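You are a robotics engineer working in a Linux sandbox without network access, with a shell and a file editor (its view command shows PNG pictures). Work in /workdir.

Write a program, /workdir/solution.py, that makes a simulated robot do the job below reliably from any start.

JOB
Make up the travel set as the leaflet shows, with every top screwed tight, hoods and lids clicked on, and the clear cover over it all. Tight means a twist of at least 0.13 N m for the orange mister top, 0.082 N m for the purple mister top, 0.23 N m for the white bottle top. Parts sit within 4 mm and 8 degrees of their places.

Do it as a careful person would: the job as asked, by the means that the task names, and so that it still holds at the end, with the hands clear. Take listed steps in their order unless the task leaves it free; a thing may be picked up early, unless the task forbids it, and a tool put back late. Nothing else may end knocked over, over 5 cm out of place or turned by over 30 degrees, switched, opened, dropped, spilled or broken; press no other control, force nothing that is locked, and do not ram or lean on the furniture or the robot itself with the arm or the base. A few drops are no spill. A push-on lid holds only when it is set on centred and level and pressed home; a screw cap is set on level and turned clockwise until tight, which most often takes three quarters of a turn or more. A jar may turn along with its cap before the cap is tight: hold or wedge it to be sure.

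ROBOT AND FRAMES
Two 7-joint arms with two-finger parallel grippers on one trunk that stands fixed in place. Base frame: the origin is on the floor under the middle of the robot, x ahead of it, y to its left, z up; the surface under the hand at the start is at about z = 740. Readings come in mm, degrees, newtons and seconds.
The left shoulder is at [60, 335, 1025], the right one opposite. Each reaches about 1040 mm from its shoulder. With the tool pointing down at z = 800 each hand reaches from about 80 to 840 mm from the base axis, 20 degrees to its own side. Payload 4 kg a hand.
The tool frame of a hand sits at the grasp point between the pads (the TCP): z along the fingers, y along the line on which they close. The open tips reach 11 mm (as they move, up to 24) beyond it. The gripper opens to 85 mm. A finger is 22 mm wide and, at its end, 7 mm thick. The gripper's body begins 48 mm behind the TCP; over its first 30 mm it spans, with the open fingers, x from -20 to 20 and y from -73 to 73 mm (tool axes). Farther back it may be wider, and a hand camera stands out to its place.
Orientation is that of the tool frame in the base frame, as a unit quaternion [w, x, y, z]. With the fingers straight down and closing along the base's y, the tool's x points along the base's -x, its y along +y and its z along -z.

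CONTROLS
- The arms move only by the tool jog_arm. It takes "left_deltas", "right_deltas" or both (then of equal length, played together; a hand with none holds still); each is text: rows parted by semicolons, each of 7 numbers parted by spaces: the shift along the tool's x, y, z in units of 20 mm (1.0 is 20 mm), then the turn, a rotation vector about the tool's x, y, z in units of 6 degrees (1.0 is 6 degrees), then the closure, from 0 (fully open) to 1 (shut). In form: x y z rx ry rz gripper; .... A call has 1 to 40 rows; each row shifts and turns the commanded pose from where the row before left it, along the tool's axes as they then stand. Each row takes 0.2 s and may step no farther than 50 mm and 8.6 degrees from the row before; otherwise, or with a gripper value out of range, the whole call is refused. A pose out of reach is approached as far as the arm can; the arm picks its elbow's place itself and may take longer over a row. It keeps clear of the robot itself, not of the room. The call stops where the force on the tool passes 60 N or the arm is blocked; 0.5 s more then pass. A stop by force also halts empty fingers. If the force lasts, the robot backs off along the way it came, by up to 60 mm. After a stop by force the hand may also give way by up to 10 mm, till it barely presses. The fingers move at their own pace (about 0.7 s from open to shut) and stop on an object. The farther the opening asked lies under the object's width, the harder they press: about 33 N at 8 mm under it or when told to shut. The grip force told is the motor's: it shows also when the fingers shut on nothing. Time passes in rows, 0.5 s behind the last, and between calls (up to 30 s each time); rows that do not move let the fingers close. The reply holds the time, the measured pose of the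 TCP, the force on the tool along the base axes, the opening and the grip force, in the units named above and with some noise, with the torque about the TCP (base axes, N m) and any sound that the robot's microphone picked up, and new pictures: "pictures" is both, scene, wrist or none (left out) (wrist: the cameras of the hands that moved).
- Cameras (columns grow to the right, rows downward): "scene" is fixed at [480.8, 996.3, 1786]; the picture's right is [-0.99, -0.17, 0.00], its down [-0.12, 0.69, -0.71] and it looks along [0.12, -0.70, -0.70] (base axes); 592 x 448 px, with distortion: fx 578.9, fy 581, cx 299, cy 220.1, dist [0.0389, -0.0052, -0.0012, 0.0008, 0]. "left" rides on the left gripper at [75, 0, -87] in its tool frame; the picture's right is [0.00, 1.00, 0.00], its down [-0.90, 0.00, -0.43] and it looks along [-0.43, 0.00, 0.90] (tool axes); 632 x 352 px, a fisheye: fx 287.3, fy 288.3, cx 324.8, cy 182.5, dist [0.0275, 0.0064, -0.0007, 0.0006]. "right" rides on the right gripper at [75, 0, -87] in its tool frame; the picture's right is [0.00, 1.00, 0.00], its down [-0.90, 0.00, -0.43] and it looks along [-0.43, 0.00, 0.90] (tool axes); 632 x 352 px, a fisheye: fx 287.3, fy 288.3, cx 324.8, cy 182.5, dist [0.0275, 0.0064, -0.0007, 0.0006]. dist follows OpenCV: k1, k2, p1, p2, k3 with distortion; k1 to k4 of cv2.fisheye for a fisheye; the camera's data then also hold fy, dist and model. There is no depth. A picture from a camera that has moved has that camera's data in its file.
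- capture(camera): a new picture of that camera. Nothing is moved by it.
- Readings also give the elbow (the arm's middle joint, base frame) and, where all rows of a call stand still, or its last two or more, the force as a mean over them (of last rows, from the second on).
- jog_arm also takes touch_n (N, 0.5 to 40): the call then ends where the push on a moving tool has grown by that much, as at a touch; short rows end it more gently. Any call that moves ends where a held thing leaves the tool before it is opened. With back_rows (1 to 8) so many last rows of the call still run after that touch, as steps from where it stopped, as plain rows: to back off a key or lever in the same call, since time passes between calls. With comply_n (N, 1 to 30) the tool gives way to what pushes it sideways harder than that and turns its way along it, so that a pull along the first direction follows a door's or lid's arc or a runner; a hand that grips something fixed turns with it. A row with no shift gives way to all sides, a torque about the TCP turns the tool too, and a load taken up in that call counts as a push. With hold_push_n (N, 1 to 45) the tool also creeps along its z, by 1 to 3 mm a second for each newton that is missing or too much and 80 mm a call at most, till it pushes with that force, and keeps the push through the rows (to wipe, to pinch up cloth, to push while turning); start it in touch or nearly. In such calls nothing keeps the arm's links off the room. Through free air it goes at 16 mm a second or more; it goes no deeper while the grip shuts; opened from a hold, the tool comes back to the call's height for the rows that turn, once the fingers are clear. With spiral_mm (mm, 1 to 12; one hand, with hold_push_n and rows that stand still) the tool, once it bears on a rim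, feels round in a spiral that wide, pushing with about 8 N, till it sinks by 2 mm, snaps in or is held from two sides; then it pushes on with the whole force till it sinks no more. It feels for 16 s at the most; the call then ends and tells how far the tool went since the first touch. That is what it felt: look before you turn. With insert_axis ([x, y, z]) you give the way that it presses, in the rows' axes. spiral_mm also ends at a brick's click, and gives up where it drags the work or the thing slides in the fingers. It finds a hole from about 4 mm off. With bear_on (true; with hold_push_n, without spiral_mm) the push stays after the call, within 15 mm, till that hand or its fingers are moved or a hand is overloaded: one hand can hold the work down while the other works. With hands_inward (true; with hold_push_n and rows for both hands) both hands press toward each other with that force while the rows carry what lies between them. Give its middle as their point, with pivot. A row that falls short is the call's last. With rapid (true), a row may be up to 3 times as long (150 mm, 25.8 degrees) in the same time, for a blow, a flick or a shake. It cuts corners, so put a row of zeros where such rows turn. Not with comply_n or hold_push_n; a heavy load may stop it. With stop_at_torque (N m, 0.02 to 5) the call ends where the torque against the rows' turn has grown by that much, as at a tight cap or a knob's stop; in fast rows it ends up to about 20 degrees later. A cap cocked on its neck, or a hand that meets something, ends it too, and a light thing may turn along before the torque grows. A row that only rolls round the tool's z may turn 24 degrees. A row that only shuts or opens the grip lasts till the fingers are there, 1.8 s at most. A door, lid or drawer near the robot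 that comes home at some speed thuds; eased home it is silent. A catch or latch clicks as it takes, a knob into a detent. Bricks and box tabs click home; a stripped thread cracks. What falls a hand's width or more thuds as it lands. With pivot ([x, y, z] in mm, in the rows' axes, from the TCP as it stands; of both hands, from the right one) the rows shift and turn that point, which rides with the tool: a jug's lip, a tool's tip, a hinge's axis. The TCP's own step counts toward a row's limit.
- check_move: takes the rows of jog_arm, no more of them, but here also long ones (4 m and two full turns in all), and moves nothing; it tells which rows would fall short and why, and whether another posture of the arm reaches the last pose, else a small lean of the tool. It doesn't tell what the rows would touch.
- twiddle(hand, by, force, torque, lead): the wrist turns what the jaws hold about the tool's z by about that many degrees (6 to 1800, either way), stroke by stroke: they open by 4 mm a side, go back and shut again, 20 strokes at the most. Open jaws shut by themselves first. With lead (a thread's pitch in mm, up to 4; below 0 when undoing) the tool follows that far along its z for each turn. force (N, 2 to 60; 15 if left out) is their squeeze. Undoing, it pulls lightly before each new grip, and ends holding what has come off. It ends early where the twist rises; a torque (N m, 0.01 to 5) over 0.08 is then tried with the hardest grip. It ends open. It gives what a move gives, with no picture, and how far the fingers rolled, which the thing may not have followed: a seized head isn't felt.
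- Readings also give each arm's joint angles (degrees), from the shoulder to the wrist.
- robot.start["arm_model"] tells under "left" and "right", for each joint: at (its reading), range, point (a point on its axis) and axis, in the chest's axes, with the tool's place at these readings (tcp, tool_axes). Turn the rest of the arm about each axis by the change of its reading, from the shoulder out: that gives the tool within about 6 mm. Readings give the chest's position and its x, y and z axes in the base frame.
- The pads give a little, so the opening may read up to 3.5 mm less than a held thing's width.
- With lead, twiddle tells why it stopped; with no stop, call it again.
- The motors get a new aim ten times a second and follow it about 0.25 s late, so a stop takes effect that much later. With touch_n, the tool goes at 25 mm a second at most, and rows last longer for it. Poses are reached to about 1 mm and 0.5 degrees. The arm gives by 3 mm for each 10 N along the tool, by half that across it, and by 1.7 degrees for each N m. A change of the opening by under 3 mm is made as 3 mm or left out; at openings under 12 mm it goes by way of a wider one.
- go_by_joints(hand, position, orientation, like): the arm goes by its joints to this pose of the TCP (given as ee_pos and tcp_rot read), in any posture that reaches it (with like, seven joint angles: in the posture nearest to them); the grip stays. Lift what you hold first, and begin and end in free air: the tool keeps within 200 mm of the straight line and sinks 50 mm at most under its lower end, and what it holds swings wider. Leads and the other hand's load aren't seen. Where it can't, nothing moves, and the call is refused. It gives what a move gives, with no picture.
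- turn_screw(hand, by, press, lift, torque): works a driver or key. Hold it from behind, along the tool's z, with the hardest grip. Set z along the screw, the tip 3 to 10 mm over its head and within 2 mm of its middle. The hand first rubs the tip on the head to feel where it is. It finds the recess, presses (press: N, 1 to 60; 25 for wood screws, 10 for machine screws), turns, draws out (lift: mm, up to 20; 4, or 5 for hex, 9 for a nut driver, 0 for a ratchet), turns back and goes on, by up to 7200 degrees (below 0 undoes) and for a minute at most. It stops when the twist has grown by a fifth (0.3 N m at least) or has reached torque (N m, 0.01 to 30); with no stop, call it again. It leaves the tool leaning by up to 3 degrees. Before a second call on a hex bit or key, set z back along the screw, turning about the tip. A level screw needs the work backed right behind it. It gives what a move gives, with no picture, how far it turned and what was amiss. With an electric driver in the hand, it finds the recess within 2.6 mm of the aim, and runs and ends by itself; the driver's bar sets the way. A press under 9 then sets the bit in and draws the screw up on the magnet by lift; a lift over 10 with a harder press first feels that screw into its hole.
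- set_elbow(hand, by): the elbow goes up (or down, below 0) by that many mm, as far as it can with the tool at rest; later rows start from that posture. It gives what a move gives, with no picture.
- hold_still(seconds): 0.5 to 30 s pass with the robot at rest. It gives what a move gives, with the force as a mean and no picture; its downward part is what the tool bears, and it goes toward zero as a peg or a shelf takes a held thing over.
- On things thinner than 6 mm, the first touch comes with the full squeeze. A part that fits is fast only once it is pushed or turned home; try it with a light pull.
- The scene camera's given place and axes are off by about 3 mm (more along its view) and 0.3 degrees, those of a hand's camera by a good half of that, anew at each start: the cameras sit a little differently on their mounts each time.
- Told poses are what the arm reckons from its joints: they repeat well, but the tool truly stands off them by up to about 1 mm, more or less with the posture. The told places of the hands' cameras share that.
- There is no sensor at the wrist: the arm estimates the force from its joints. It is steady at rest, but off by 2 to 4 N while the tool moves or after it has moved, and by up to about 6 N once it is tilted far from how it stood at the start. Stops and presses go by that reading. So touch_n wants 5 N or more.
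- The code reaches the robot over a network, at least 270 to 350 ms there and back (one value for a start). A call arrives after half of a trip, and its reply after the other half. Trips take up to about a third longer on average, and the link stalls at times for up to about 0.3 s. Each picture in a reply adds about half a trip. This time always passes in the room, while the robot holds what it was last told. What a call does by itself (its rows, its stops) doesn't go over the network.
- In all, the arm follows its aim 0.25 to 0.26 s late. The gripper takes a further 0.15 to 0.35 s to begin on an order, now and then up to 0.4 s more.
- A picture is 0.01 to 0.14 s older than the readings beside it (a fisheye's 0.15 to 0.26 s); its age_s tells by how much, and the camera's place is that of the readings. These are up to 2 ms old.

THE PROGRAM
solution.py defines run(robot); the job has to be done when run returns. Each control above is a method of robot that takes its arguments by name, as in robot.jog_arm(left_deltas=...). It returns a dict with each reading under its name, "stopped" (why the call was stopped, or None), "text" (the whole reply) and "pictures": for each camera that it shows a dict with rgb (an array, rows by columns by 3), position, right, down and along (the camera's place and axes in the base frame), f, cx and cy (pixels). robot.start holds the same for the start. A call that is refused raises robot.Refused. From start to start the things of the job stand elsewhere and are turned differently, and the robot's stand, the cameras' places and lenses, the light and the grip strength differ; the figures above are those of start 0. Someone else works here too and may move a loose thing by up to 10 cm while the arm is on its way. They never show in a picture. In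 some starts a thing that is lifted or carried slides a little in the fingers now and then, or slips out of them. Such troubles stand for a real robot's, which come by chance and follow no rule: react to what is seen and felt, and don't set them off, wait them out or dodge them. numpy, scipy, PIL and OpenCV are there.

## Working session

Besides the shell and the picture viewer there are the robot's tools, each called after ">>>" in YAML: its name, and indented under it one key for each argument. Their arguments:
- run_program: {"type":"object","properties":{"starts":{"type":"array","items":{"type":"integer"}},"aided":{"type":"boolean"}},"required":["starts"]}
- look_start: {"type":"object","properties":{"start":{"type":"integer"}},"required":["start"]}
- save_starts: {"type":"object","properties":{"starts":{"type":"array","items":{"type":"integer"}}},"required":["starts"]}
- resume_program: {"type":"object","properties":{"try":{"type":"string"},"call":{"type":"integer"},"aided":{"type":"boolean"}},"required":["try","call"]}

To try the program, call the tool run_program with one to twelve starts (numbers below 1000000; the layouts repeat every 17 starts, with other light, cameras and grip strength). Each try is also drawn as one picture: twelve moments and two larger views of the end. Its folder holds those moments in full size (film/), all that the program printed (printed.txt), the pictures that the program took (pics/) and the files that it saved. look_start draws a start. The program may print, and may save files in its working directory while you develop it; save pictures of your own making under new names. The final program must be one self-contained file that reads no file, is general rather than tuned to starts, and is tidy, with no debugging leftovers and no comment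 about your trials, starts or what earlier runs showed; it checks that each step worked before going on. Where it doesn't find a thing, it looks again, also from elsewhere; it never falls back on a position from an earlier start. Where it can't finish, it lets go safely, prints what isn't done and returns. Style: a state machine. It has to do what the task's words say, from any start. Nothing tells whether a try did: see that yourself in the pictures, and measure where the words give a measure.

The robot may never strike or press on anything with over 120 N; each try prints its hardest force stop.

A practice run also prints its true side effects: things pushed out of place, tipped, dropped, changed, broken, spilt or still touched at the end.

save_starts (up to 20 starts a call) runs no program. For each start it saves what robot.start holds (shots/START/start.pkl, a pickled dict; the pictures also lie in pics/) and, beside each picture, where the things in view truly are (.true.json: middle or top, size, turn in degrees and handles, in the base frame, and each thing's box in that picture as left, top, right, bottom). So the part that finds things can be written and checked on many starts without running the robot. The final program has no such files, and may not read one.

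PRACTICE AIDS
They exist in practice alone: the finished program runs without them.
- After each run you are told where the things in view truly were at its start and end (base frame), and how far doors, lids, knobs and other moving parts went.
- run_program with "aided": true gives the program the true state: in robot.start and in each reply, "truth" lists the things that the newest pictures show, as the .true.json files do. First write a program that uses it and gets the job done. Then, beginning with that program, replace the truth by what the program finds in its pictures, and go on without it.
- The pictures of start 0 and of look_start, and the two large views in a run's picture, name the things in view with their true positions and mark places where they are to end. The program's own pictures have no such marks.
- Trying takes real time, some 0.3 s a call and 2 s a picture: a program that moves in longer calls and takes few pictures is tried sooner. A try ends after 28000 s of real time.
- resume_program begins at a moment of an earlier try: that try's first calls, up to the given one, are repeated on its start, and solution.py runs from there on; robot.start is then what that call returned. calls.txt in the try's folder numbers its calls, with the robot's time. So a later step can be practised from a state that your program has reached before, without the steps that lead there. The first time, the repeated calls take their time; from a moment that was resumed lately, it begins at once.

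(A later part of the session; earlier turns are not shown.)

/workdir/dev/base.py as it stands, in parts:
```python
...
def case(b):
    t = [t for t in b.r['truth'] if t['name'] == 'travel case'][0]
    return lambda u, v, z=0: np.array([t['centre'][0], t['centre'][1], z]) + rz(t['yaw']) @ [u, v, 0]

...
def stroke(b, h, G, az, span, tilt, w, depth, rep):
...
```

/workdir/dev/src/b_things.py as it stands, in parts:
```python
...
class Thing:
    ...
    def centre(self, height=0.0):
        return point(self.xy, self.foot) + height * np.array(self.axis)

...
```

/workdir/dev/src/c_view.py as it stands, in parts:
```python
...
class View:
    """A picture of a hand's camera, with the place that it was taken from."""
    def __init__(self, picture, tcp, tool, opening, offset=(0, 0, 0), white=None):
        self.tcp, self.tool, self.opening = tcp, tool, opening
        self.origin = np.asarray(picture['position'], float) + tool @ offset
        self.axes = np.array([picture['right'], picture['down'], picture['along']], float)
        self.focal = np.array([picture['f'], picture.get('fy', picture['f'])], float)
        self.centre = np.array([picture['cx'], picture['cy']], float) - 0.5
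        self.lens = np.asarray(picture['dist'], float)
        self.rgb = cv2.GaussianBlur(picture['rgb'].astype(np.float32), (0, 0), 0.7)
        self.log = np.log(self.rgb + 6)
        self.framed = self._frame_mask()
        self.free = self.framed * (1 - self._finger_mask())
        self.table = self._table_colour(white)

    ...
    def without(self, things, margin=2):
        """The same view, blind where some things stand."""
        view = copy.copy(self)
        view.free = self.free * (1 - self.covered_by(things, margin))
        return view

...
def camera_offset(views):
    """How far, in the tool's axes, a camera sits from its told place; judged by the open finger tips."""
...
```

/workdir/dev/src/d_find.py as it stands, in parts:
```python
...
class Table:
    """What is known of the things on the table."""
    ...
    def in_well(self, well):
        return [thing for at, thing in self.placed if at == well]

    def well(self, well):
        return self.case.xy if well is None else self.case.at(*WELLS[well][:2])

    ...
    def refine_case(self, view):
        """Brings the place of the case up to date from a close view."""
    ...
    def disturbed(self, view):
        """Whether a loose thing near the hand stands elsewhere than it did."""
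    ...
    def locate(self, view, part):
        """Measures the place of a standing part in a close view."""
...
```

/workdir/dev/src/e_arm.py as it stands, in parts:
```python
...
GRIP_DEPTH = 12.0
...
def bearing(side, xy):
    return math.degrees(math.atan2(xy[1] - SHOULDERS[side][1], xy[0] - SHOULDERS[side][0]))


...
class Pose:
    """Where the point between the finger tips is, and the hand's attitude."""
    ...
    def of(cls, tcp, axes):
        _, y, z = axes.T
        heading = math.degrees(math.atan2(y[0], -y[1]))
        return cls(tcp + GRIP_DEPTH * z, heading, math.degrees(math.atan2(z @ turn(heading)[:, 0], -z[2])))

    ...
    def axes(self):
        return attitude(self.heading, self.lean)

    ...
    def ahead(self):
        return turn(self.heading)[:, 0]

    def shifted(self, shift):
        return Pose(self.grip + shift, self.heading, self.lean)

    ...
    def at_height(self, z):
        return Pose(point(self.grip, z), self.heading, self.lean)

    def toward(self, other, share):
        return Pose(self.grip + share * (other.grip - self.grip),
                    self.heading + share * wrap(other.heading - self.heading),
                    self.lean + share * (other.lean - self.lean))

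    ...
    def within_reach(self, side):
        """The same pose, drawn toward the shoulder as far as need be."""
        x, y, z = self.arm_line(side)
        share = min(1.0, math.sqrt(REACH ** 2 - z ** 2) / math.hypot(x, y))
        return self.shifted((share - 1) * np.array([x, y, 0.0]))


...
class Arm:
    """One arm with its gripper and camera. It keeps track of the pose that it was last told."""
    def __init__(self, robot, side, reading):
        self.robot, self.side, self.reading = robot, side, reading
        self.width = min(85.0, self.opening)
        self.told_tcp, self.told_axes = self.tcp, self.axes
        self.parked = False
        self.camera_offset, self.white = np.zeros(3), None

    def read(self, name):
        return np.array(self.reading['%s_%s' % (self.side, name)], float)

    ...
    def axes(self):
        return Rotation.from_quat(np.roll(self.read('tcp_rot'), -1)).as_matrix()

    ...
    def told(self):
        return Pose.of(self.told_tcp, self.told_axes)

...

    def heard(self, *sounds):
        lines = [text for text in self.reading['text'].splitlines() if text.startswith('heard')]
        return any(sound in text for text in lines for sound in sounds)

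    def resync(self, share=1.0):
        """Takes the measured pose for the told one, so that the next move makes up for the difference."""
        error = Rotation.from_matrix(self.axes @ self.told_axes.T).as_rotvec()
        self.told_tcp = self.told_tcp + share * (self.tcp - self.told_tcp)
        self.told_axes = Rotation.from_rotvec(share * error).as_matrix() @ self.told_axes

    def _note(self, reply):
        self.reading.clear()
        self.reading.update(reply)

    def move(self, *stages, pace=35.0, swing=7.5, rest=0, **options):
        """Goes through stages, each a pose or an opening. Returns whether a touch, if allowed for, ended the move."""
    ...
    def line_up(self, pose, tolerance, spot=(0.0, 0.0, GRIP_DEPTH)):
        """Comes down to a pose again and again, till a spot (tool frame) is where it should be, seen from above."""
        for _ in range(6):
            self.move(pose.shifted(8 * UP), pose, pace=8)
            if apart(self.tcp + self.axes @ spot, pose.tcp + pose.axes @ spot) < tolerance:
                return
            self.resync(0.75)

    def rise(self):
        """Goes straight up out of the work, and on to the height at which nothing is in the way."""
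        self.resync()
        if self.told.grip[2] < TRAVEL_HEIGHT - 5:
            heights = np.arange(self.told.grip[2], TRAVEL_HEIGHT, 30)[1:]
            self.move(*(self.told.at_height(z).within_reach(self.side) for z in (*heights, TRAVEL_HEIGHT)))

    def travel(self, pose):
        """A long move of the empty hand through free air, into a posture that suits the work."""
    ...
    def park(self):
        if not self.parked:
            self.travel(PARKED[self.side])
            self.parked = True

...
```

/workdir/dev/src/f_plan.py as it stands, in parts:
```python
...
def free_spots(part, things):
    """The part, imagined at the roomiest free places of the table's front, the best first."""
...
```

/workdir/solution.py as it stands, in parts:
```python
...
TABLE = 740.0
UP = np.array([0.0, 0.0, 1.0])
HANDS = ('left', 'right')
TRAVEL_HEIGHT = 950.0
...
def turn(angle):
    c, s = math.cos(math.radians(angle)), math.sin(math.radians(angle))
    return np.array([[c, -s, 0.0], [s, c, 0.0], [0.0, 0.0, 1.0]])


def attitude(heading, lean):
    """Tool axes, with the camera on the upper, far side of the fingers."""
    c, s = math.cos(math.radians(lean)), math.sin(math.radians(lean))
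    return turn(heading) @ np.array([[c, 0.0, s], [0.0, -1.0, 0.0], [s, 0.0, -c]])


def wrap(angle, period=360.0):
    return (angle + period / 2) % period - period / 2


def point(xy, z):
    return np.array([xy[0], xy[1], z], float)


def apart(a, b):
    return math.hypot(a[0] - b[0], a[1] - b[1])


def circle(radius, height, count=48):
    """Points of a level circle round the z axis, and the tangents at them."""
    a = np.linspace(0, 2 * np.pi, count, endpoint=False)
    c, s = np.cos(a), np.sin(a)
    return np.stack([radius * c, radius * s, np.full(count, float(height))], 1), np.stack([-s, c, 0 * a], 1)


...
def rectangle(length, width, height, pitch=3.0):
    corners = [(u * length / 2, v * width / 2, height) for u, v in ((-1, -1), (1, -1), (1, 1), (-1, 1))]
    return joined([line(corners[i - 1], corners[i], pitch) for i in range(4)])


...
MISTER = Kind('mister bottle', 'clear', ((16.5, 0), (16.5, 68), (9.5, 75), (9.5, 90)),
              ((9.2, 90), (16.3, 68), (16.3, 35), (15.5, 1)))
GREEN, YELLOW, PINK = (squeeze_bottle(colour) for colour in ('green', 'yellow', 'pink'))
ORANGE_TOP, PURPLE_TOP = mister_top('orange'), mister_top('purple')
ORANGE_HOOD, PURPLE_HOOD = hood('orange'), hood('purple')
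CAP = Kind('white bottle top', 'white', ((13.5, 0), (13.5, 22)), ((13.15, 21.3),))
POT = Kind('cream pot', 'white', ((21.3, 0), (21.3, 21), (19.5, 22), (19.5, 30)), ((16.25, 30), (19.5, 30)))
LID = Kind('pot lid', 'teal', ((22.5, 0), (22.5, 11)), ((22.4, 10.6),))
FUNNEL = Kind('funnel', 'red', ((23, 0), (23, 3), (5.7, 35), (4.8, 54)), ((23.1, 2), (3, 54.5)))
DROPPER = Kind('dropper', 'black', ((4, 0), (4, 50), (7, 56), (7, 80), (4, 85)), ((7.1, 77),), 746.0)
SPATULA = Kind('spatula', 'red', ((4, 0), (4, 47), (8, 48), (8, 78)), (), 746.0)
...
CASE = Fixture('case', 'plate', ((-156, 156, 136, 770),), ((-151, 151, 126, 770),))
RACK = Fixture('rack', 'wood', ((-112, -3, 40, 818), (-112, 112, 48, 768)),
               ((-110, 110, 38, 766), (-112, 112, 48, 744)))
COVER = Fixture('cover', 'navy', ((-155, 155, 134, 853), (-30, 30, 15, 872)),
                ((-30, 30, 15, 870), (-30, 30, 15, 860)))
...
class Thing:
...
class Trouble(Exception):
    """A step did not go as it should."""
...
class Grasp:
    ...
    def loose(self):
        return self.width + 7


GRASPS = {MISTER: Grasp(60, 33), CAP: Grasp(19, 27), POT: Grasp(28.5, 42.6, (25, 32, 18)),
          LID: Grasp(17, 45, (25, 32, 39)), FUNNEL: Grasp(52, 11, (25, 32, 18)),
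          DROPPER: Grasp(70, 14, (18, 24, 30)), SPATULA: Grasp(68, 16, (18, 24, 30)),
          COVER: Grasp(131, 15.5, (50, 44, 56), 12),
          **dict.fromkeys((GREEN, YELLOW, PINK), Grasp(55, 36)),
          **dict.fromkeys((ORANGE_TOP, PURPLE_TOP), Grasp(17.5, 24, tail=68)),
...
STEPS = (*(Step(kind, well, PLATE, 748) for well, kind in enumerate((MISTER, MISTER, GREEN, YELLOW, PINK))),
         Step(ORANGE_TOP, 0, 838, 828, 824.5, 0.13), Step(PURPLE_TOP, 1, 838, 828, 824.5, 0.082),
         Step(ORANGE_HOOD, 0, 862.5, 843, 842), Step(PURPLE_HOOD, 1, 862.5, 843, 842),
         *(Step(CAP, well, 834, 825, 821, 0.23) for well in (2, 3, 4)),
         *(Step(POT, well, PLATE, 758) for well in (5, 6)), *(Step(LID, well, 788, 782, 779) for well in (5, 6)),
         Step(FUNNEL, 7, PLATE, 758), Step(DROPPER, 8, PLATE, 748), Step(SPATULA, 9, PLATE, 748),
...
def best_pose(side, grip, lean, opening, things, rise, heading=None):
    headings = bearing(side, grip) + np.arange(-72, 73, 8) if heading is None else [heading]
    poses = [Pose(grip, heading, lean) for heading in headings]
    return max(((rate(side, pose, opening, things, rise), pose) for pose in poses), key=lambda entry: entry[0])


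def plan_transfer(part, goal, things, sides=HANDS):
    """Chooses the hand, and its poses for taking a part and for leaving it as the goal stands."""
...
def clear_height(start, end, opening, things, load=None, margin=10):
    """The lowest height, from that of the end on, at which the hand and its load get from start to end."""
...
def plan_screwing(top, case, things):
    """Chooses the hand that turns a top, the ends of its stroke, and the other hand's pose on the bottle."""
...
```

```bash
cd /workdir; python - <<'E'
p='dev/src/c_view.py'; s=open(p).read()
s=s.replace("self.tcp, self.tool, self.opening = tcp, tool, opening","self.picture, self.tcp, self.tool, self.opening = picture, tcp, tool, opening")
open(p,'w').write(s)
p='dev/src/e_arm.py'; s=open(p).read()
s=s.replace('''    def heard(self, *sounds):
        lines = [text for text in self.reading['text'].splitlines() if text.startswith('heard')]
        return any(sound in text for text in lines for sound in sounds)

''','''    def heard(self, *sounds):
        return any(sound in text for text in self.sounds for sound in sounds)

''')
s=s.replace('''        self.reading.update(reply)
''','''        self.reading.update(reply)
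        self.sounds += [text for text in reply['text'].splitlines() if text.startswith('heard')]
''').replace('''        self.parked = False
        self.camera_offset,''','''        self.parked, self.sounds = False, []
        self.camera_offset,''')
s=s.rstrip('\n')+'''

    def calibrate(self, views):
        """Learns the camera's true place and its colour cast from some views, and gives them back corrected."""
        self.camera_offset, self.white = camera_offset(views), np.median([view.table for view in views], 0)
        return [View(view.picture, view.tcp, view.tool, view.opening, self.camera_offset, self.white) for view in views]


class Load:
    """A part as it sits in a hand, in the tool's frame."""

    def __init__(self, part, tcp, axes):
        self.kind = part.kind
        self.foot, self.axis = axes.T @ (part.centre() - tcp), axes.T @ part.axis
        self.yaw = part.yaw - Pose.of(tcp, axes).heading

    def at(self, tcp, axes):
        foot = tcp + axes @ self.foot
        return Thing(self.kind, foot[:2], foot[2], self.yaw + Pose.of(tcp, axes).heading, tuple(axes @ self.axis))

    def pose(self, xy, foot, heading):
        """The hand's pose that holds the part upright at a place."""
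        lean = math.degrees(math.atan2(self.axis[0], -self.axis[2]))
        return Pose(point(xy, foot) - attitude(heading, lean) @ (self.foot - (0, 0, GRIP_DEPTH)), heading, lean)

    def underside(self, tail):
        """Points (tool frame) of the part's underside, and of what hangs from it."""
        if self.kind is COVER:
            points = np.vstack([rectangle(310, width, 0, 12)[0] for width in range(14, 135, 24)]) @ turn(self.yaw).T
        else:
            points = np.vstack([circle(self.kind.radius * share, 0, 12)[0] for share in (0.4, 1)] + [circle(3, -tail, 4)[0]])
        pose = self.pose((0, 0), 0, 0)
        return (points - pose.tcp) @ pose.axes
'''
open(p,'w').write(s)
E
cat > dev/src/g_job.py <<'E'


# ----------------------------------------------------------------------------------------------- the job

# Where the cameras go to see the whole table, and how that round is varied (shift, heading) when it is made again.
SURVEY = {'right': ((560, -330), (560, -100), (730, -100), (730, -330)),
          'left': ((560, 370), (560, 120), (730, 120), (730, 370))}
SURVEY_VARIANTS = (((0, 0), 0), ((25, 60), 12), ((-25, -60), -12))
# Where a part is tried (ahead, aside) when it stays on the rim.
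PROBES = [(0.0, 0.0)] + [radius * turn(360 * (i + 0.5 * ring) / count)[:2, 0]
                         for ring, (radius, count) in enumerate(((0.9, 6), (1.8, 10))) for i in range(count)]
TRIES = 5


class Job:
    """The state machine. Each state is a method that returns the next one."""

    def __init__(self, robot):
        self.robot = robot
        reading = dict(robot.start)
        self.arms = {side: Arm(robot, side, reading) for side in HANDS}
        self.table = Table()
        self.todo = list(STEPS)
        self.surveys = self.failures = 0
        self.arm = self.part = self.load = self.take = self.leave = self.target = None
        self.spot = None
        self.fastening = False

    @property
    def step(self):
        return self.todo[0]

    @property
    def grasp(self):
        return GRASPS[self.step.kind]

    @property
    def carried(self):
        return self.load.at(self.arm.tcp, self.arm.axes)

    def other(self, arm):
        return self.arms['left' if arm.side == 'right' else 'right']

    def run(self):
        state = self.survey
        while state:
            try:
                state = state()
            except (Trouble, self.robot.Refused) as trouble:
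                print('%s: %s' % (state.__name__, trouble))
                self.failures += 1
                state = self.recover if self.failures < TRIES else self.give_up if self.failures < TRIES + 3 else None
        print('Not done: ' + ', '.join(map(str, self.todo)) if self.todo else 'The travel set is made up.')

    # Finding and taking a part.

    def survey(self):
        shift, heading = SURVEY_VARIANTS[self.surveys % len(SURVEY_VARIANTS)]
        self.surveys += 1
        views = []
        for side, places in SURVEY.items():
            arm = self.arms[side]
            self.other(arm).park()
            camera = attitude(heading, 25) @ (75, 0, -87 - GRIP_DEPTH)
            poses = [Pose(point(np.add(xy, shift), 1040) - camera, heading, 25).within_reach(side) for xy in places]
            arm.travel(poses[0].at_height(TRAVEL_HEIGHT))
            seen = [arm.look(85, pose) for pose in poses]
            views += arm.calibrate(seen) if arm.white is None else seen
        self.table.read(views, [step.kind for step in self.todo[self.fastening:]])
        return self.fasten if self.fastening else self.choose

    def choose(self):
        step, things = self.step, self.table.things()
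        goal = Thing(step.kind, self.table.well(step.well), step.seat, self.table.case.yaw)
        parts = sorted((part for part in self.table.loose if part.kind is step.kind), key=lambda part: apart(part.xy, goal.xy))
        if not parts:
            raise Trouble('no %s is to be seen' % step.kind.name)
        for self.part in parts:
            plan, self.spot = plan_transfer(self.part, goal, things), None
            if plan:
                break
        else:
            # No one grip serves both ends, so the part is set down on the way and taken anew.
            others = self.table.things(self.part)
            for self.spot in free_spots(self.part, things)[:40] if step.kind.foot == TABLE else ():
                plan = plan_transfer(self.spot, goal, others) and plan_transfer(self.part, self.spot, things)
                if plan:
                    break
            else:
                raise Trouble('no hand has room or reach for the ' + step.kind.name)
        side, self.take, self.leave = plan
        self.arm = self.arms[side]
        return self.approach

    def approach(self):
        arm, part = self.arm, self.part
        self.other(arm).park()
        arm.travel(self.take.at_height(TRAVEL_HEIGHT))
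        view = arm.look(self.grasp.wide)
        if not self.failures and self.table.disturbed(view):
            raise Trouble('something has been moved')
        before = Thing(part.kind, part.xy, part.foot, part.yaw)
        self.table.locate(arm.look(self.take.at_height(part.top[2] + 24).within_reach(arm.side)), part)
        if apart(before.xy, part.xy) > 5:
            return self.choose
        self.take = Pose(point(part.xy, self.take.grip[2]), self.take.heading + part.yaw - before.yaw, self.take.lean)
        return self.grip

    def grip(self):
        arm, grasp = self.arm, self.grasp
        arm.line_up(self.take.at_height(self.part.top[2] + 20), 1.2)
        if arm.move(self.take, pace=5, touch_n=8):
            raise Trouble('the hand touched something on its way down')
        arm.move(grasp.width - grasp.squeeze, rest=1)
        if not arm.holding or abs(arm.opening - grasp.width) > 3:
            raise Trouble('the fingers did not close on the ' + self.part.kind.name)
        pose = arm.pose
        self.part.xy = pose.grip[:2] + pose.ahead[:2] * ((self.part.xy - pose.grip[:2]) @ pose.ahead[:2])
        self.load = Load(self.part, arm.tcp, arm.axes)
        self.table.loose.remove(self.part)
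        return self.set_down if self.spot else self.aim

    # Bringing it to its place.

    def carry(self, pose):
        """Lifts the load just clear of what is on the way, and brings it to a pose."""
        arm = self.arm
        arm.resync()
        start = arm.told
        height = clear_height(start, pose, arm.opening, self.table.things(), self.load.underside(self.grasp.tail))
        height = max(height, start.grip[2])
        way = [start.toward(pose, share).at_height(height) for share in np.linspace(0, 1, 5)]
        way[1:-1] = [between.within_reach(arm.side) for between in way[1:-1]]
        arm.move(start.at_height(min(height, start.grip[2] + 30)), pace=10)
        arm.move(*way, pose, pace=22, swing=5)

    def set_down(self):
        """Stands the load on a free place of the table."""
        arm, spot = self.arm, self.spot
        heading = spot.yaw - self.load.yaw if spot.kind is COVER else self.leave.heading
        heading = self.leave.heading + wrap(heading - self.leave.heading, 180)
        self.carry(self.load.pose(spot.xy, TABLE + 15 + self.grasp.tail, heading))
        arm.move(self.load.pose(spot.xy, TABLE - 3, heading), pace=2.5, touch_n=6)
        part = self.carried
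        self.let_go()
        self.table.loose.append(Thing(part.kind, part.xy, TABLE, part.yaw))
        return self.choose

    def aim(self):
        """Looks at the load and at its place in one picture, from a little way back."""
        arm, step, grasp, table = self.arm, self.step, self.grasp, self.table
        over = self.load.pose(table.well(step.well), step.rim + grasp.tail + 6, self.leave.heading)
        back = 0
        if step.kind is not COVER:
            drop = over.grip[2] + 122 - step.rim
            back = min(step.kind.radius, 20) + 4 + drop * max(0.12, step.kind.radius / 115)
        pose = over.shifted(-back * over.ahead)
        pose = pose.at_height(clear_height(pose, over, arm.opening, table.things(), self.load.underside(grasp.tail), 5))
        self.carry(pose)
        view = arm.look()
        self.measure_load(view)
        view = view.without([self.carried])
        table.refine_case(view)
        self.target = table.well(step.well)
        if apart(self.target, over.grip) > 12:
            return self.aim
        if table.in_well(step.well):
            below, support = fit_part(view, table.in_well(step.well)[-1], (0.5, 0.5, 0.5, 2, 2, 0), (4, 3, 2, 1.5))
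            if support < 0.25:
                raise Trouble('the %s is not in its well' % below.kind.name)
            self.target = below.top[:2]
        if step.kind in (COVER, SPATULA):
            heading = self.leave.heading + wrap(table.case.yaw - self.load.yaw - self.leave.heading, 180)
            self.leave = Pose(self.leave.grip, heading, self.leave.lean)
        return self.insert

    def measure_load(self, view):
        if not self.arm.holding:
            raise Trouble('the %s has left the fingers' % self.step.kind.name)
        part, support = fit_part(view, self.carried, (1.5, 0.3, 0.5, 0.2, 1.0, 1.0),
                                 heading=self.arm.pose.heading, pivot=self.grasp.height)
        if support > 0.3:
            self.load = Load(part, view.tcp, view.tool)

    def insert(self):
        """Lowers the load into its place, and feels about for it if it stays on the rim."""
        arm, step, load = self.arm, self.step, self.load
        heading = self.leave.heading
        arm.sounds.clear()
        above = load.pose(self.target, step.rim + 3, heading)
        arm.line_up(above.at_height(arm.told.grip[2]), 1.0, load.foot)
        if arm.told.grip[2] > above.grip[2] + 12 and arm.move(above, pace=5, touch_n=7):
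            raise Trouble('the %s touched something on its way down' % step.kind.name)
        for probe in PROBES:
            xy = self.target + turn(heading)[:2, :2] @ probe
            arm.line_up(load.pose(xy, step.rim + 2.5, heading), 0.35, load.foot)
            bottom = arm.told.shifted((step.seat - 3 - self.carried.foot) * UP)
            arm.move(bottom, pace=2.5, touch_n=6)
            if step.seat + 2.5 < self.carried.foot < step.rim - 3:
                arm.move(bottom.shifted(-8 * UP), pace=2.5, touch_n=9)
            if self.carried.foot < step.seat + 2.5:
                return self.press if step.home and not step.twist else self.release
            arm.move(arm.told.shifted(6 * UP), pace=6)
        raise Trouble('the %s does not go in' % step.kind.name)

    def push_home(self, limit, slipped):
        """Pushes down in small steps till something clicks, the force has reached a limit, or slipped() holds."""
        arm, start = self.arm, self.arm.told
        for depth in range(3, 70, 3):
            if arm.heard('snap', 'click') or arm.push > limit or slipped():
                break
            arm.move(start.shifted(-depth * (UP + 0.15 * start.ahead)), rest=2)
        arm.move(start, pace=8)

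    def press(self):
        self.push_home(28, lambda: self.carried.foot < self.step.home - 3)
        return self.release

    def let_go(self):
        self.arm.resync()
        self.arm.move(self.grasp.loose, rest=1)
        self.load = None
        self.arm.move(self.arm.told.shifted(30 * UP), pace=10)

    def release(self):
        step, table = self.step, self.table
        self.let_go()
        self.part = Thing(step.kind, table.well(step.well), step.seat, table.case.yaw)
        table.placed.append((step.well, self.part))
        self.fastening = True
        return self.check if step.home is None or self.arm.heard('snap', 'click') else self.fasten

    # Making it fast.

    def fasten(self):
        if self.step.twist:
            return self.screw
        return self.check if self.step.home is None else self.press_with_tips

    def press_with_tips(self):
        step, part = self.step, self.part
        _, pose = best_pose(self.arm.side, part, 25, 0, self.table.things())
        arm = self.arm
        arm.travel(pose.at_height(TRAVEL_HEIGHT))
        view = arm.look(self.grasp.wide, pose.at_height(part.top[2] + 30))
        seen, _ = fit_part(view, part, (3, 3, 1, 1, 1, 0), (8, 5, 3, 2))
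        pose = pose.over(seen.top).shifted(4.8 * pose.ahead)
        arm.move(0)
        arm.line_up(pose.at_height(part.top[2] + 24), 0.8)
        arm.sounds.clear()
        arm.move(pose.at_height(part.top[2] + 8), pace=2.5, touch_n=6)
        self.push_home(52, lambda: arm.pose.grip[2] < part.top[2] + 6)
        arm.move(arm.told.shifted(15 * UP), self.grasp.wide)
        if not arm.heard('snap', 'click'):
            raise Trouble('the %s has not clicked on' % step.kind.name)
        return self.check

    def screw(self):
        """One hand holds the bottle and feels the twist, the other turns the top stroke by stroke."""
        step, grasp, table, top = self.step, self.grasp, self.table, self.part
        side, first, last, hold = plan_screwing(top, table.case, table.things())
        self.arm = arm = self.arms[side]
        holder = self.other(arm)
        entry = first.toward(last, np.clip((first.heading - hold.heading - math.copysign(95, first.heading - hold.heading))
                                           / (first.heading - last.heading), 0, 1))
        holder.park()
        arm.travel(entry.at_height(1000).shifted(-200 * entry.ahead))
        self.hold_bottle(holder, hold)

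        arm.move(grasp.wide, entry.at_height(TRAVEL_HEIGHT).within_reach(side))
        view = arm.look(entry.at_height(top.top[2] + 22).within_reach(side))
        seen, support = fit_part(view, top, (3, 3, 1, 0.5, 0.5, 0), (8, 5, 3, 2))
        if support < 0.25:
            raise Trouble('the %s is not on its bottle' % step.kind.name)
        entry, first, last = (pose.over(seen.centre(10)) for pose in (entry, first, last))
        arm.resync()
        if arm.move(grasp.loose, entry, pace=5, touch_n=8):
            raise Trouble('the hand touched something on its way down')

        turned = 0.0
        while turned < 800:
            sunk = (step.seat - step.home) * min(1.0, turned / 450) * UP
            arm.move(grasp.loose, first.shifted(-sunk))
            idle = holder.twist(top.xy)
            if np.linalg.norm(arm.pose.grip - arm.told.grip) > 1.2:
                arm.resync()
            arm.move(first.shifted(-sunk), grasp.width - (grasp.squeeze if step.kind is CAP else 5),
                     first.shifted(-sunk - 3 * UP), last.shifted(-sunk - 4 * UP), swing=5, rest=3)
            if not (arm.holding and holder.holding):
                raise Trouble('the %s or its bottle has left the fingers' % step.kind.name)
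            twist = idle - holder.twist(top.xy)
            turned += first.heading - last.heading
            if twist > step.twist + 0.15:
                break
        arm.move(last.shifted(-sunk), grasp.loose, entry)
        arm.rise()
        arm.move(arm.told.shifted(-150 * entry.ahead + 40 * UP))
        holder.move(45, rest=1)
        holder.rise()
        holder.park()
        if turned >= 800:
            raise Trouble('the %s does not get tight' % step.kind.name)
        return self.check

    def hold_bottle(self, holder, hold):
        table = self.table
        bottle = table.in_well(self.step.well)[0]
        holder.travel(hold.at_height(TRAVEL_HEIGHT).shifted(-60 * hold.ahead))
        before = bottle.xy
        table.refine_case(holder.look(85, hold.at_height(900).shifted(-40 * hold.ahead)))
        if apart(before, bottle.xy) > 10:
            raise Trouble('the case has been moved')
        hold = hold.shifted(point(bottle.xy - before, 0))
        width = GRASPS[bottle.kind].width
        holder.move(width + 9)
        holder.line_up(hold.at_height(885), 0.8)
        if holder.move(hold, pace=5, touch_n=8):
            raise Trouble('the hand touched something on its way down')
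        holder.move(width - 9, rest=1)
        if not holder.holding:
            raise Trouble('the fingers did not close on the ' + bottle.kind.name)

    def check(self):
        """Makes sure by a look from above that the part stands in its place."""
        arm, step, part = self.arm, self.step, self.part
        part.foot = step.home or step.seat
        pose = Pose(point(part.xy, max(part.top[2] + 30, 900)), bearing(arm.side, part.xy), 37)
        if step.kind is COVER:
            pose = arm.told.at_height(930)
        arm.rise()
        view = arm.look(pose.within_reach(arm.side).at_height(TRAVEL_HEIGHT), self.grasp.wide + 10, pose.within_reach(arm.side))
        self.table.refine_case(view)
        seen, support = fit_part(view, part, (2, 2, 0.5, 1, 1, 3), (5, 3, 2, 1.5), pivot=part.kind.height)
        if support < 0.25 or apart(seen.top, part.xy) > 5:
            raise Trouble('the %s does not stand in its place' % step.kind.name)
        print('done:', step)
        self.todo.pop(0)
        self.failures, self.fastening = 0, False
        self.table.refuted.clear()
        return self.choose if self.todo else self.finish

    # Ending.

    def recover(self):
        if self.load and self.arm.holding:
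            return self.set_down if self.spot else self.aim
        self.load = None
        self.clear_hands()
        return self.survey

    def clear_hands(self):
        for arm in sorted(self.arms.values(), key=lambda arm: -arm.pose.grip[2]):
            if not arm.parked:
                arm.resync()
                arm.move(arm.opening + 7 if arm.holding else max(arm.opening, arm.width), rest=1)
                arm.park()

    def give_up(self):
        if self.load and self.arm.holding:
            self.spot = free_spots(self.part, self.table.things())[0]
            self.set_down()
        return self.finish

    def finish(self):
        self.clear_hands()


def run(robot):
    Job(robot).run()
E
cat > dev/shim.py <<'E'


# ======== DEV SHIM ========
import pickle, base64, zlib, time, traceback
np.set_printoptions(suppress=True, precision=2, linewidth=220)
KINDS = {k.name: k for k in (MISTER, GREEN, YELLOW, PINK, ORANGE_TOP, PURPLE_TOP, ORANGE_HOOD, PURPLE_HOOD, CAP, POT, LID, FUNNEL, DROPPER, SPATULA, CASE, RACK, COVER)}
LOG = []; META = {}; CALL = [0]; JOB = [None]
def log(*a):
    LOG.append('%4d ' % CALL[0] + ' '.join(str(x) for x in a))
def T(t): return '%s(%.1f,%.1f,%.1f y%.1f ax%.1f,%.1f)' % (t.kind.name[:9], *t.xy, t.foot, t.yaw, *np.degrees(t.axis[:2]))
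class Spy:
    def __init__(s, r): s.r = r; s.start = r.start; s.Refused = r.Refused; s.truth = r.start.get('truth')
    def __getattr__(s, n):
        f = getattr(s.r, n)
        def g(**k):
            CALL[0] += 1; r = f(**k)
            if r.get('truth'): s.truth = r['truth']
            notes = [l[:140] for l in r['text'].split('\n') if l and not l.startswith(('left_', 'right_', 'chest', 'time_s', 'left joints', 'right joints', 'truth', 'picture'))]
            h = k.get('hand') or k.get('camera') or ('left' if 'left_deltas' in k else 'right'); o = 'left' if h == 'right' else 'right'
            ax = Rotation.from_quat(np.roll(r[h + '_tcp_rot'], -1)).as_matrix(); p = Pose.of(np.array(r[h + '_ee_pos']), ax)
            log('  .', n[:3], h[0], '%.0fs' % r['time_s'], p.grip, 'h%.1f l%.1f r%.1f' % (p.heading, p.lean, np.degrees(ax[2, 1])), 'F', r[h + '_wrist_force'], 'o', r[h + '_opening'], r[h + '_grip_force'],
                'J', np.round(r[h + '_joint angles']).astype(int) if n[0] == 'g' else '', {x: k[x] for x in k if x in ('touch_n', 'spiral_mm')} or '', notes or '')
            return r
        return g
_look = Arm.look
def look(self, *a):
    v = _look(self, *a); v.call = CALL[0]
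    META[CALL[0]] = (self.side, {k: x for k, x in v.picture.items() if k != 'rgb'}, v.tcp, v.tool, v.opening, self.camera_offset, self.white)
    tr = self.robot.truth
    if tr and JOB[0].todo:
        key = JOB[0].step.kind.name.split()[-1] if JOB[0].step.kind is not MISTER else 'mister bottle'
        log('    truth', '; '.join('%s %s y%d t%d %s' % (t['name'][:13], [int(x) for x in t['centre'][:2]], t['yaw'], t['tilt'], [int(x) for x in t['foot_top_z']]) for t in tr if (key in t['name'] or t['name'] == 'travel case' or t['tilt'] > 3)))
    return v
Arm.look = look
_fp = fit_part
def fit_part(view, part, freedom, *a, **k):
    r, s = _fp(view, part, freedom, *a, **k); log('    fit', T(part), '->', T(r), 'top', r.top, 's%.2f' % s)
    META.setdefault('fits', []).append((view.call, part.kind.name, part.xy, part.foot, part.yaw, part.axis, freedom, a, k, (r.xy, r.foot, r.yaw, r.axis), s)); return r, s
_fc = fit_case
def fit_case(views, case, *a):
    r, s = _fc(views, case, *a); log('    case', T(r), 's%.2f' % s); return r, s
_tw = Arm.twist
def twist(self, xy):
    t = _tw(self, xy); log('    twist %.2f' % t, self.read('wrist_force'), self.opening); return t
Arm.twist = twist
class Pk(pickle.Pickler):
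    def persistent_id(s, o): return o.name if isinstance(o, (Kind, Fixture)) else None
def dump(j):
    th = lambda t: (t.kind.name, t.xy.tolist(), float(t.foot), float(t.yaw))
    return dict(case=th(j.table.case), rack=th(j.table.rack), loose=[th(t) for t in j.table.loose], placed=[(w, th(t)) for w, t in j.table.placed], todo=len(j.todo), fastening=j.fastening, side=j.arm and j.arm.side,
                arms={s: (a.camera_offset.tolist(), a.white.tolist(), a.width, a.parked) for s, a in j.arms.items()})
def restore(j, d):
    th = lambda t: Thing(KINDS[t[0]], np.array(t[1]), t[2], t[3])
    j.table.case, j.table.rack = th(d['case']), th(d['rack']); j.table.loose = [th(t) for t in d['loose']]; j.table.placed = [(w, th(t)) for w, t in d['placed']]
    j.todo = list(STEPS[-d['todo']:]); j.surveys = 1; j.fastening = d['fastening']; j.arm = j.arms.get(d['side'])
    if j.fastening: j.part = j.table.placed[-1][1]
    for s, (o, w, width, parked) in d['arms'].items():
        a = j.arms[s]; a.camera_offset, a.white, a.width, a.parked = np.array(o), np.array(w), width, parked
class Halt(Exception): pass
def traced(name):
    f = getattr(Job, name)
    def g(self):
        if name in ('choose', 'fasten'):
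            META.setdefault('states', {})[CALL[0]] = dump(self)
            if name == 'choose' and len(STEPS) - len(self.todo) >= STOP: raise Halt()
        log('==', name, self.todo and self.step)
        try: r = f(self)
        except (Trouble, self.robot.Refused) as e:
            log('!! TROUBLE', name, e)
            if ONE_TROUBLE and name not in ('approach', 'choose'): raise Halt()
            raise
        if name == 'survey': log('    world', [T(t) for t in self.table.things()], [a.camera_offset for a in self.arms.values()])
        if name == 'choose': log('    plan', self.arm.side, T(self.part), 'take %.0f leave %.0f lean %.0f' % (self.take.heading, self.leave.heading, self.take.lean), self.spot and T(self.spot))
        return r
    g.__name__ = name; setattr(Job, name, g)
for n in 'survey choose approach grip set_down aim insert press release fasten press_with_tips screw check recover give_up finish'.split():
    if hasattr(Job, n): traced(n)
def print(*a): log('PRINT', *a)
def run(robot):
    import builtins
    j = JOB[0] = Job(Spy(robot)); t0 = time.process_time()
    if STATE:
        CALL[0] = STATE[0]; restore(j, STATE[1]); real = j.survey
        def first():
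            j.survey = real; return j.fasten if j.fastening else j.choose
        j.survey = first
    try: j.run()
    except Halt: pass
    except Exception: log('!! CRASH', traceback.format_exc())
    open('log.txt', 'w').write('\n'.join(LOG) + '\n'); pickle.dump(META, open('meta.pkl', 'wb'))
    builtins.print('left', len(j.todo), 'cpu %.0f' % (time.process_time() - t0), *[l[:600 if 'CRASH' in l else 130] for l in LOG if '!!' in l][:6], sep=' | ')
E
cat > dev/mk.py <<'E'
"""python dev/mk.py [stop=N] [one=1] [from=RUN:CALL] [extra=file] | final"""
import sys, glob, pickle
a = dict(x.split('=') for x in sys.argv[1:] if '=' in x)
src = ''.join(open(f).read() for f in sorted(glob.glob('/workdir/dev/src/[a-y]_*.py')))
if 'final' not in sys.argv:
    state = None
    if 'from' in a:
        run, call = a['from'].split(':'); st = pickle.load(open(glob.glob('/workdir/runs/' + run + '*/meta.pkl')[0], 'rb'))['states']
        state = (int(call), st[int(call)])
    if 'extra' in a: src += '\n' + open('/workdir/dev/' + a['extra']).read()
    src += '\nSTOP = %s; ONE_TROUBLE = %s; STATE = %r\n' % (a.get('stop', 99), a.get('one', 0), state) + open('/workdir/dev/shim.py').read()
open('/workdir/solution.py', 'w').write(src); compile(src, 's', 'exec')
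E
python dev/mk.py stop=7 one=1
```

```text
(no output)
```

>>> run_program:
  starts: [0]
  aided: true

```text
start 0: the program ran to its end; ended at 713 s after 267 calls; force stops 0; side effects: none; picture: runs/029_start0/film.png
truly, at the start (base frame, mm): travel case middle [733.0, 34.0, 755.0], turned -96.0 degrees; mister bottle middle [632.0, -172.0, 785.0], turned -102.0 degrees; mister bottle middle [641.0, -237.0, 785.0], turned -86.0 degrees; green squeeze bottle middle [606.0, 38.0, 783.0], turned -95.0 degrees; yellow squeeze bottle middle [536.0, -132.0, 783.0], turned -110.0 degrees; pink squeeze bottle middle [565.0, -18.0, 783.0], turned -95.0 degrees; cream pot middle [584.0, 211.0, 755.0], turned -81.0 degrees; cream pot middle [543.0, 115.0, 755.0], turned -74.0 degrees; travel funnel middle [563.0, 290.0, 767.0], turned -107.0 degrees; dropper middle [725.0, -347.0, 788.0], turned -114.0 degrees; cream spatula middle [746.0, -301.0, 785.0], turned -114.0 degrees; case cover middle [734.0, 432.0, 806.0], turned -3.0 degrees; orange mister top middle [773.0, -242.0, 803.0], turned -114.0 degrees; orange mister hood middle [652.0, -306.0, 752.0], turned -89.0 degrees; purple mister top middle [796.0, -192.0, 803.0], turned -114.0 degrees; purple mister hood middle [581.0, -367.0, 752.0], turned -70.0 degrees
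truly, at the end (base frame, mm): travel case middle [736.0, 34.0, 755.0], turned -96.0 degrees; mister bottle middle [780.0, 150.0, 793.0], turned -73.0 degrees; mister bottle middle [774.0, 90.0, 793.0], turned -35.0 degrees; green squeeze bottle middle [768.0, 31.0, 791.0], turned -41.0 degrees; yellow squeeze bottle middle [760.0, -28.0, 791.0], turned -95.0 degrees; pink squeeze bottle middle [755.0, -89.0, 791.0], turned -124.0 degrees; cream pot middle [584.0, 211.0, 755.0], turned -81.0 degrees; cream pot middle [543.0, 115.0, 755.0], turned -74.0 degrees; travel funnel middle [563.0, 290.0, 767.0], turned -107.0 degrees; dropper middle [725.0, -347.0, 788.0], turned -114.0 degrees; cream spatula middle [746.0, -302.0, 785.0], turned -114.0 degrees; case cover middle [734.0, 432.0, 806.0], turned -3.0 degrees; orange mister top middle [780.0, 150.0, 809.0], turned -177.0 degrees; orange mister hood middle [652.0, -306.0, 752.0], turned -89.0 degrees; purple mister top middle [774.0, 90.0, 809.0], turned 178.0 degrees; white bottle top middle [524.0, -192.0, 751.0], turned -94.0 degrees
left | 13 | cpu 21
```

```bash
cd /workdir; L=runs/029_start0/log.txt; wc -l $L; grep -n "== " $L | sed -n '1,9p' | cut -c1-60; awk '$1>=13 && $1<=36' $L | cut -c1-210
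```

```text
475 runs/029_start0/log.txt
1:   0 == survey mister bottle at well 1
26:  13 == choose mister bottle at well 1
28:  13 == approach mister bottle at well 1
36:  17 == grip mister bottle at well 1
40:  20 == aim mister bottle at well 1
47:  23 == insert mister bottle at well 1
54:  29 == release mister bottle at well 1
57:  31 == check mister bottle at well 1
64:  33 == choose mister bottle at well 2
  13   . jog l 49s [704.11 369.22 918.54] h-0.2 l25.2 r0.3 F [1.7, 0.0, -0.4] o 85.1 0.1 J   
  13     truth travel case [733, 34] y-96 t0 [740, 770]; mister bottle [632, -172] y-102 t0 [740, 830]; mister bottle [641, -237] y-86 t0 [740, 830]
  13     case case(733.7,33.6,740.0 y84.4 ax0.0,0.0) s0.36
  13     case case(733.8,33.7,740.0 y-95.6 ax0.0,0.0) s0.97
  13     world ['case(733.8,33.7,740.0 y-95.6 ax0.0,0.0)', 'rack(759.0,-269.0,740.0 y-114.0 ax0.0,0.0)', 'purple mi(795.6,-191.3,818.0 y-114.0 ax0.0,0.0)', 'orange mi(773.2,-241.6,818.0 y-114.0 ax0.0,0.0)', 'sp
  13 == choose mister bottle at well 1
  13     plan left mister bo(632.0,-172.0,740.0 y0.0 ax0.0,0.0) take -42 leave -14 lean 37 None
  13 == approach mister bottle at well 1
  14   . jog l 61s [704.08 368.91 949.73] h-0.2 l25.1 r-0.2 F [1.9, 0.6, -1.4] o 85.1 0.0 J   
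  15   . go_ l 65s [ 632.29 -171.74  949.48] h-41.4 l36.7 r-0.1 F [1.1, 0.3, -0.2] o 85.1 0.0 J [ 20  50 -45  71  56  40 -35]  
  16   . jog l 67s [ 632.37 -171.84  949.47] h-41.4 l36.6 r-0.0 F [1.1, 0.3, -0.2] o 46.5 0.1 J   
  16     truth travel case [733, 34] y-96 t0 [740, 770]; mister bottle [632, -172] y-102 t0 [740, 830]; mister bottle [641, -237] y-86 t0 [740, 830]
  17   . jog l 70s [ 631.82 -172.25  854.26] h-41.9 l37.3 r-0.1 F [1.9, 0.7, 0.6] o 46.5 0.0 J   
  17     truth travel case [733, 34] y-96 t0 [740, 770]; mister bottle [632, -172] y-102 t0 [740, 830]; mister bottle [641, -237] y-86 t0 [740, 830]
  17     fit mister bo(630.5,-172.5,740.0 y0.0 ax0.0,0.0) -> mister bo(630.8,-171.1,740.0 y0.0 ax-0.0,-0.0) top [ 630.76 -171.13  829.97] s0.59
  17 == grip mister bottle at well 1
  18   . jog l 71s [ 631.02 -172.25  850.26] h-41.9 l37.3 r-0.1 F [0.8, 0.2, -0.6] o 46.5 0.0 J   
  19   . jog l 74s [ 630.42 -172.25  799.96] h-41.9 l37.3 r-0.1 F [1.3, -0.1, 0.5] o 46.5 0.1 J  {'touch_n': 8} 
  20   . jog l 76s [ 631.22 -171.65  800.46] h-41.9 l37.3 r-0.1 F [0.9, 0.8, 1.3] o 32.3 31.8 J   
  20 == aim mister bottle at well 1
  21   . jog l 78s [ 630.82 -171.65  831.46] h-41.9 l37.3 r-0.1 F [1.0, -0.4, -0.2] o 32.3 30.9 J   
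  22   . jog l 82s [729.74 162.28 835.95] h-14.4 l37.3 r0.1 F [2.2, 0.8, 0.1] o 32.3 31.5 J   
  23   . jog l 84s [729.54 161.98 836.25] h-14.4 l37.3 r0.1 F [2.7, 0.4, -0.4] o 32.3 31.5 J   
  23     truth travel case [733, 34] y-96 t0 [740, 770]; mister bottle [730, 162] y-75 t0 [776, 867]; mister bottle [641, -237] y-86 t0 [740, 830]
  23     fit mister bo(728.8,162.0,775.8 y27.5 ax0.1,0.2) -> mister bo(727.1,162.9,775.8 y27.5 ax1.3,-0.1) top [729.12 162.76 865.79] s0.59
  23     case case(733.1,34.1,740.0 y-95.6 ax0.0,0.0) s0.96
  23 == insert mister bottle at well 1
  24   . jog l 86s [775.41 149.61 836.59] h-14.4 l38.4 r0.2 F [2.1, 1.0, 0.7] o 32.3 31.9 J   
  25   . jog l 87s [775.91 149.91 836.09] h-14.4 l38.4 r0.2 F [2.4, 0.4, -0.3] o 32.3 32.1 J   
  26   . jog l 89s [776.76 149.9  835.82] h-14.5 l38.6 r-0.4 F [2.2, 1.0, -0.2] o 32.3 31.8 J   
  27   . jog l 90s [777.56 150.   832.42] h-14.5 l38.6 r-0.4 F [1.9, -1.1, -0.1] o 32.3 31.5 J   
  28   . jog l 92s [776.39 149.92 832.45] h-14.4 l38.8 r0.0 F [2.2, 0.3, 0.9] o 32.3 31.5 J   
  29   . jog l 95s [776.47 149.62 808.64] h-14.4 l38.7 r0.1 F [1.0, 0.7, 3.5] o 32.3 31.3 J  {'touch_n': 6} 
  29 == release mister bottle at well 1
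  30   . jog l 97s [776.57 149.65 806.64] h-14.4 l38.7 r-0.1 F [2.6, 1.0, -1.1] o 40.3 0.1 J   
  31   . jog l 98s [776.69 149.95 837.15] h-14.3 l38.8 r-0.1 F [1.7, 0.7, -0.6] o 40.3 0.2 J   
  31 == check mister bottle at well 1
  32   . jog l 100s [776.97 149.95 950.04] h-14.4 l38.7 r-0.1 F [1.8, 0.8, 0.0] o 40.3 0.0 J   
  33   . jog l 102s [775.27 149.76 899.41] h-14.4 l36.9 r0.3 F [2.2, 0.5, -0.9] o 56.4 0.1 J   
  33     truth travel case [734, 34] y-96 t0 [740, 770]; mister bottle [778, 149] y-75 t0 [748, 838]; mister bottle [641, -237] y-86 t0 [740, 830]
  33     case case(734.3,33.6,740.0 y-96.0 ax0.0,0.0) s0.96
  33     fit mister bo(777.7,149.7,748.0 y-95.6 ax0.0,0.0) -> mister bo(776.7,148.7,747.9 y-95.6 ax0.6,0.3) top [777.76 149.23 837.89] s0.68
  33 PRINT done: mister bottle at well 1
  33 == choose mister bottle at well 2
  33     plan left mister bo(642.0,-236.0,740.0 y0.0 ax0.0,0.0) take -44 leave 5 lean 37 None
  33 == approach mister bottle at well 2
  34   . jog l 105s [775.24 150.15 949.57] h-14.3 l36.6 r-0.2 F [1.0, 1.5, -0.1] o 56.4 0.0 J   
  35   . go_ l 108s [ 641.54 -236.32  949.99] h-44.3 l36.8 r0.0 F [1.9, 1.6, 0.2] o 56.4 0.0 J [ 33  52 -27  57  32  39 -18]  
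  36   . jog l 110s [ 641.63 -235.94  949.79] h-44.4 l36.8 r0.1 F [1.7, 1.8, 0.4] o 46.5 0.0 J   
  36     truth travel case [734, 34] y-96 t0 [740, 770]; mister bottle [778, 149] y-75 t0 [748, 838]; mister bottle [641, -237] y-86 t0 [740, 830]
```

```bash
cd /workdir; L=runs/029_start0/log.txt; grep -E "== (choose|insert|release|screw|check)|fit|case case|plan" $L | sed -n '14,200p' | cut -c1-170 | sed 's/ ax0.0,0.0//; s/^ *//'
```

```text
33     plan left mister bo(642.0,-236.0,740.0 y0.0) take -44 leave 5 lean 37 None
37     fit mister bo(641.5,-235.5,740.0 y0.0) -> mister bo(640.4,-235.6,740.0 y0.0 ax-0.0,0.0) top [ 640.34 -235.56  830.  ] s0.55
43     fit mister bo(725.7,85.5,775.6 y49.3 ax0.2,0.1) -> mister bo(724.5,85.3,775.7 y49.3 ax1.2,0.1) top [726.34  85.45 865.66] s0.54
43     case case(733.7,33.6,740.0 y-95.9) s0.95
43 == insert mister bottle at well 2
53 == release mister bottle at well 2
55 == check mister bottle at well 2
57     case case(734.9,33.5,740.0 y-96.1) s0.96
57     fit mister bo(772.0,89.9,748.0 y-95.9) -> mister bo(771.4,88.1,747.9 y-95.9 ax0.5,1.0) top [772.22  89.63 837.92] s0.71
57 == choose green bottle at well 3
57     plan left green bot(606.0,38.0,740.0 y0.0) take -45 leave 9 lean 37 None
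61     fit green bot(606.0,39.0,740.0 y0.0) -> green bot(605.9,38.8,740.0 y0.0 ax0.0,0.0) top [605.91  38.8  825.98] s0.93
67     fit green bot(715.6,22.2,776.9 y53.2 ax0.0,-0.1) -> green bot(714.5,22.1,776.8 y53.2 ax1.0,0.0) top [715.98  22.06 862.81] s0.73
67     case case(734.1,33.4,740.0 y-96.0) s0.93
67 == insert green bottle at well 3
71 == release green bottle at well 3
73 == check green bottle at well 3
75     case case(735.0,33.5,740.0 y-96.0) s0.94
75     fit green bot(765.9,30.2,748.0 y-96.0) -> green bot(766.1,30.1,748.0 y-96.0 ax0.4,0.4) top [766.61  30.63 833.96] s0.91
75 == choose yellow bottle at well 4
75     plan right yellow bo(536.0,-132.0,740.0 y0.0) take 23 leave 40 lean 37 None
80     fit yellow bo(536.0,-132.0,740.0 y0.0) -> yellow bo(535.9,-132.7,740.0 y0.0 ax0.0,0.0) top [ 535.95 -132.64  826.  ] s0.88
86     fit yellow bo(721.1,-61.7,777.0 y16.0 ax-0.3,0.2) -> yellow bo(720.3,-62.8,777.0 y16.0 ax0.3,0.7) top [720.77 -61.73 862.98] s0.78
86     case case(735.3,33.4,740.0 y-96.2) s0.94
86 == insert yellow bottle at well 4
110 == release yellow bottle at well 4
112 == check yellow bottle at well 4
114     case case(735.6,33.8,740.0 y-96.1) s0.93
114     fit yellow bo(760.1,-29.2,748.0 y-96.2) -> yellow bo(759.8,-28.3,748.0 y-96.2 ax-0.1,-0.1) top [759.55 -28.39 834.  ] s0.91
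114 == choose pink bottle at well 5
114     plan right pink bott(566.0,-18.0,740.0 y0.0) take 32 leave 4 lean 37 None
118     fit pink bott(565.0,-18.0,740.0 y0.0) -> pink bott(565.3,-18.6,740.0 y-0.0 ax-0.0,0.0) top [565.32 -18.56 826.  ] s0.88
124     fit pink bott(703.1,-91.9,776.3 y-28.0 ax-0.4,-0.3) -> pink bott(702.4,-92.0,776.3 y-28.0 ax0.3,-0.3) top [702.85 -92.34 862.27] s0.72
124     case case(735.1,33.8,740.0 y-96.1) s0.91
124 == insert pink bottle at well 5
132 == release pink bottle at well 5
134 == check pink bottle at well 5
136     case case(735.8,33.7,740.0 y-96.1) s0.94
136     fit pink bott(753.9,-88.9,748.0 y-96.1) -> pink bott(754.1,-88.9,748.0 y-96.1 ax0.2,0.0) top [754.33 -88.85 834.02] s0.89
136 == choose orange mister top at well 1
136     plan right orange mi(773.2,-241.6,818.0 y-114.0) take 7 leave 34 lean 37 None
140     fit orange mi(772.2,-241.6,818.0 y-114.0) -> orange mi(772.4,-241.9,818.0 y-114.0 ax-0.0,0.0) top [ 772.36 -241.91  855.99] s0.52
146     fit orange mi(746.6,126.2,913.1 y-87.7 ax0.0,-0.4) -> orange mi(746.9,126.0,913.1 y-87.7 ax0.0,-0.4) top [746.88 125.72 951.11] s0.75
146     case case(735.6,33.9,740.0 y-96.1) s0.94
146     fit mister bo(779.1,149.9,748.0 y-95.6) -> mister bo(779.1,149.9,747.9 y-95.6 ax-0.3,-0.7) top [778.68 148.73 837.92] s0.59
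146 == insert orange mister top at well 1
157 == release orange mister top at well 1
159 == screw orange mister top at well 1
163     case case(734.4,34.1,740.0 y-96.0) s0.90
169     fit orange mi(777.8,150.2,828.0 y-96.1) -> orange mi(779.9,149.0,827.9 y-96.1 ax0.0,-0.2) top [779.94 148.84 865.92] s0.77
200 == check orange mister top at well 1
201     case case(735.7,34.0,740.0 y-96.1) s0.90
201     fit orange mi(779.3,150.0,824.5 y-96.1) -> orange mi(778.7,149.4,824.5 y-96.1 ax0.4,0.4) top [778.98 149.66 862.49] s0.80
201 == choose purple mister top at well 2
201     plan right purple mi(795.6,-191.3,818.0 y-114.0) take 11 leave 31 lean 37 None
205     fit purple mi(795.6,-193.3,818.0 y-114.0) -> purple mi(795.9,-192.8,818.0 y-114.0 ax0.0,-0.0) top [ 795.86 -192.84  856.01] s0.70
211     fit purple mi(737.4,69.3,910.9 y-94.3 ax0.0,0.3) -> purple mi(737.3,68.9,910.9 y-94.3 ax0.2,0.4) top [737.45  69.19 948.89] s0.74
211     case case(736.0,33.8,740.0 y-96.2) s0.94
211     fit mister bo(773.3,90.1,748.0 y-95.9) -> mister bo(773.3,90.0,747.9 y-95.9 ax-0.1,-0.5) top [773.14  89.18 837.91] s0.57
211 == insert purple mister top at well 2
215 == release purple mister top at well 2
217 == screw purple mister top at well 2
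221     case case(735.8,33.5,740.0 y-96.2) s0.86
227     fit purple mi(773.1,89.8,828.0 y-96.2) -> purple mi(774.4,89.5,827.9 y-96.2 ax0.0,-0.2) top [774.4   89.34 865.94] s0.67
266 == check purple mister top at well 2
267     case case(736.6,34.2,740.0 y-96.5) s0.93
267     fit purple mi(774.2,90.3,824.5 y-96.2) -> purple mi(773.8,90.0,824.5 y-96.2 ax0.8,0.4) top [774.3   90.25 862.48] s0.75
```

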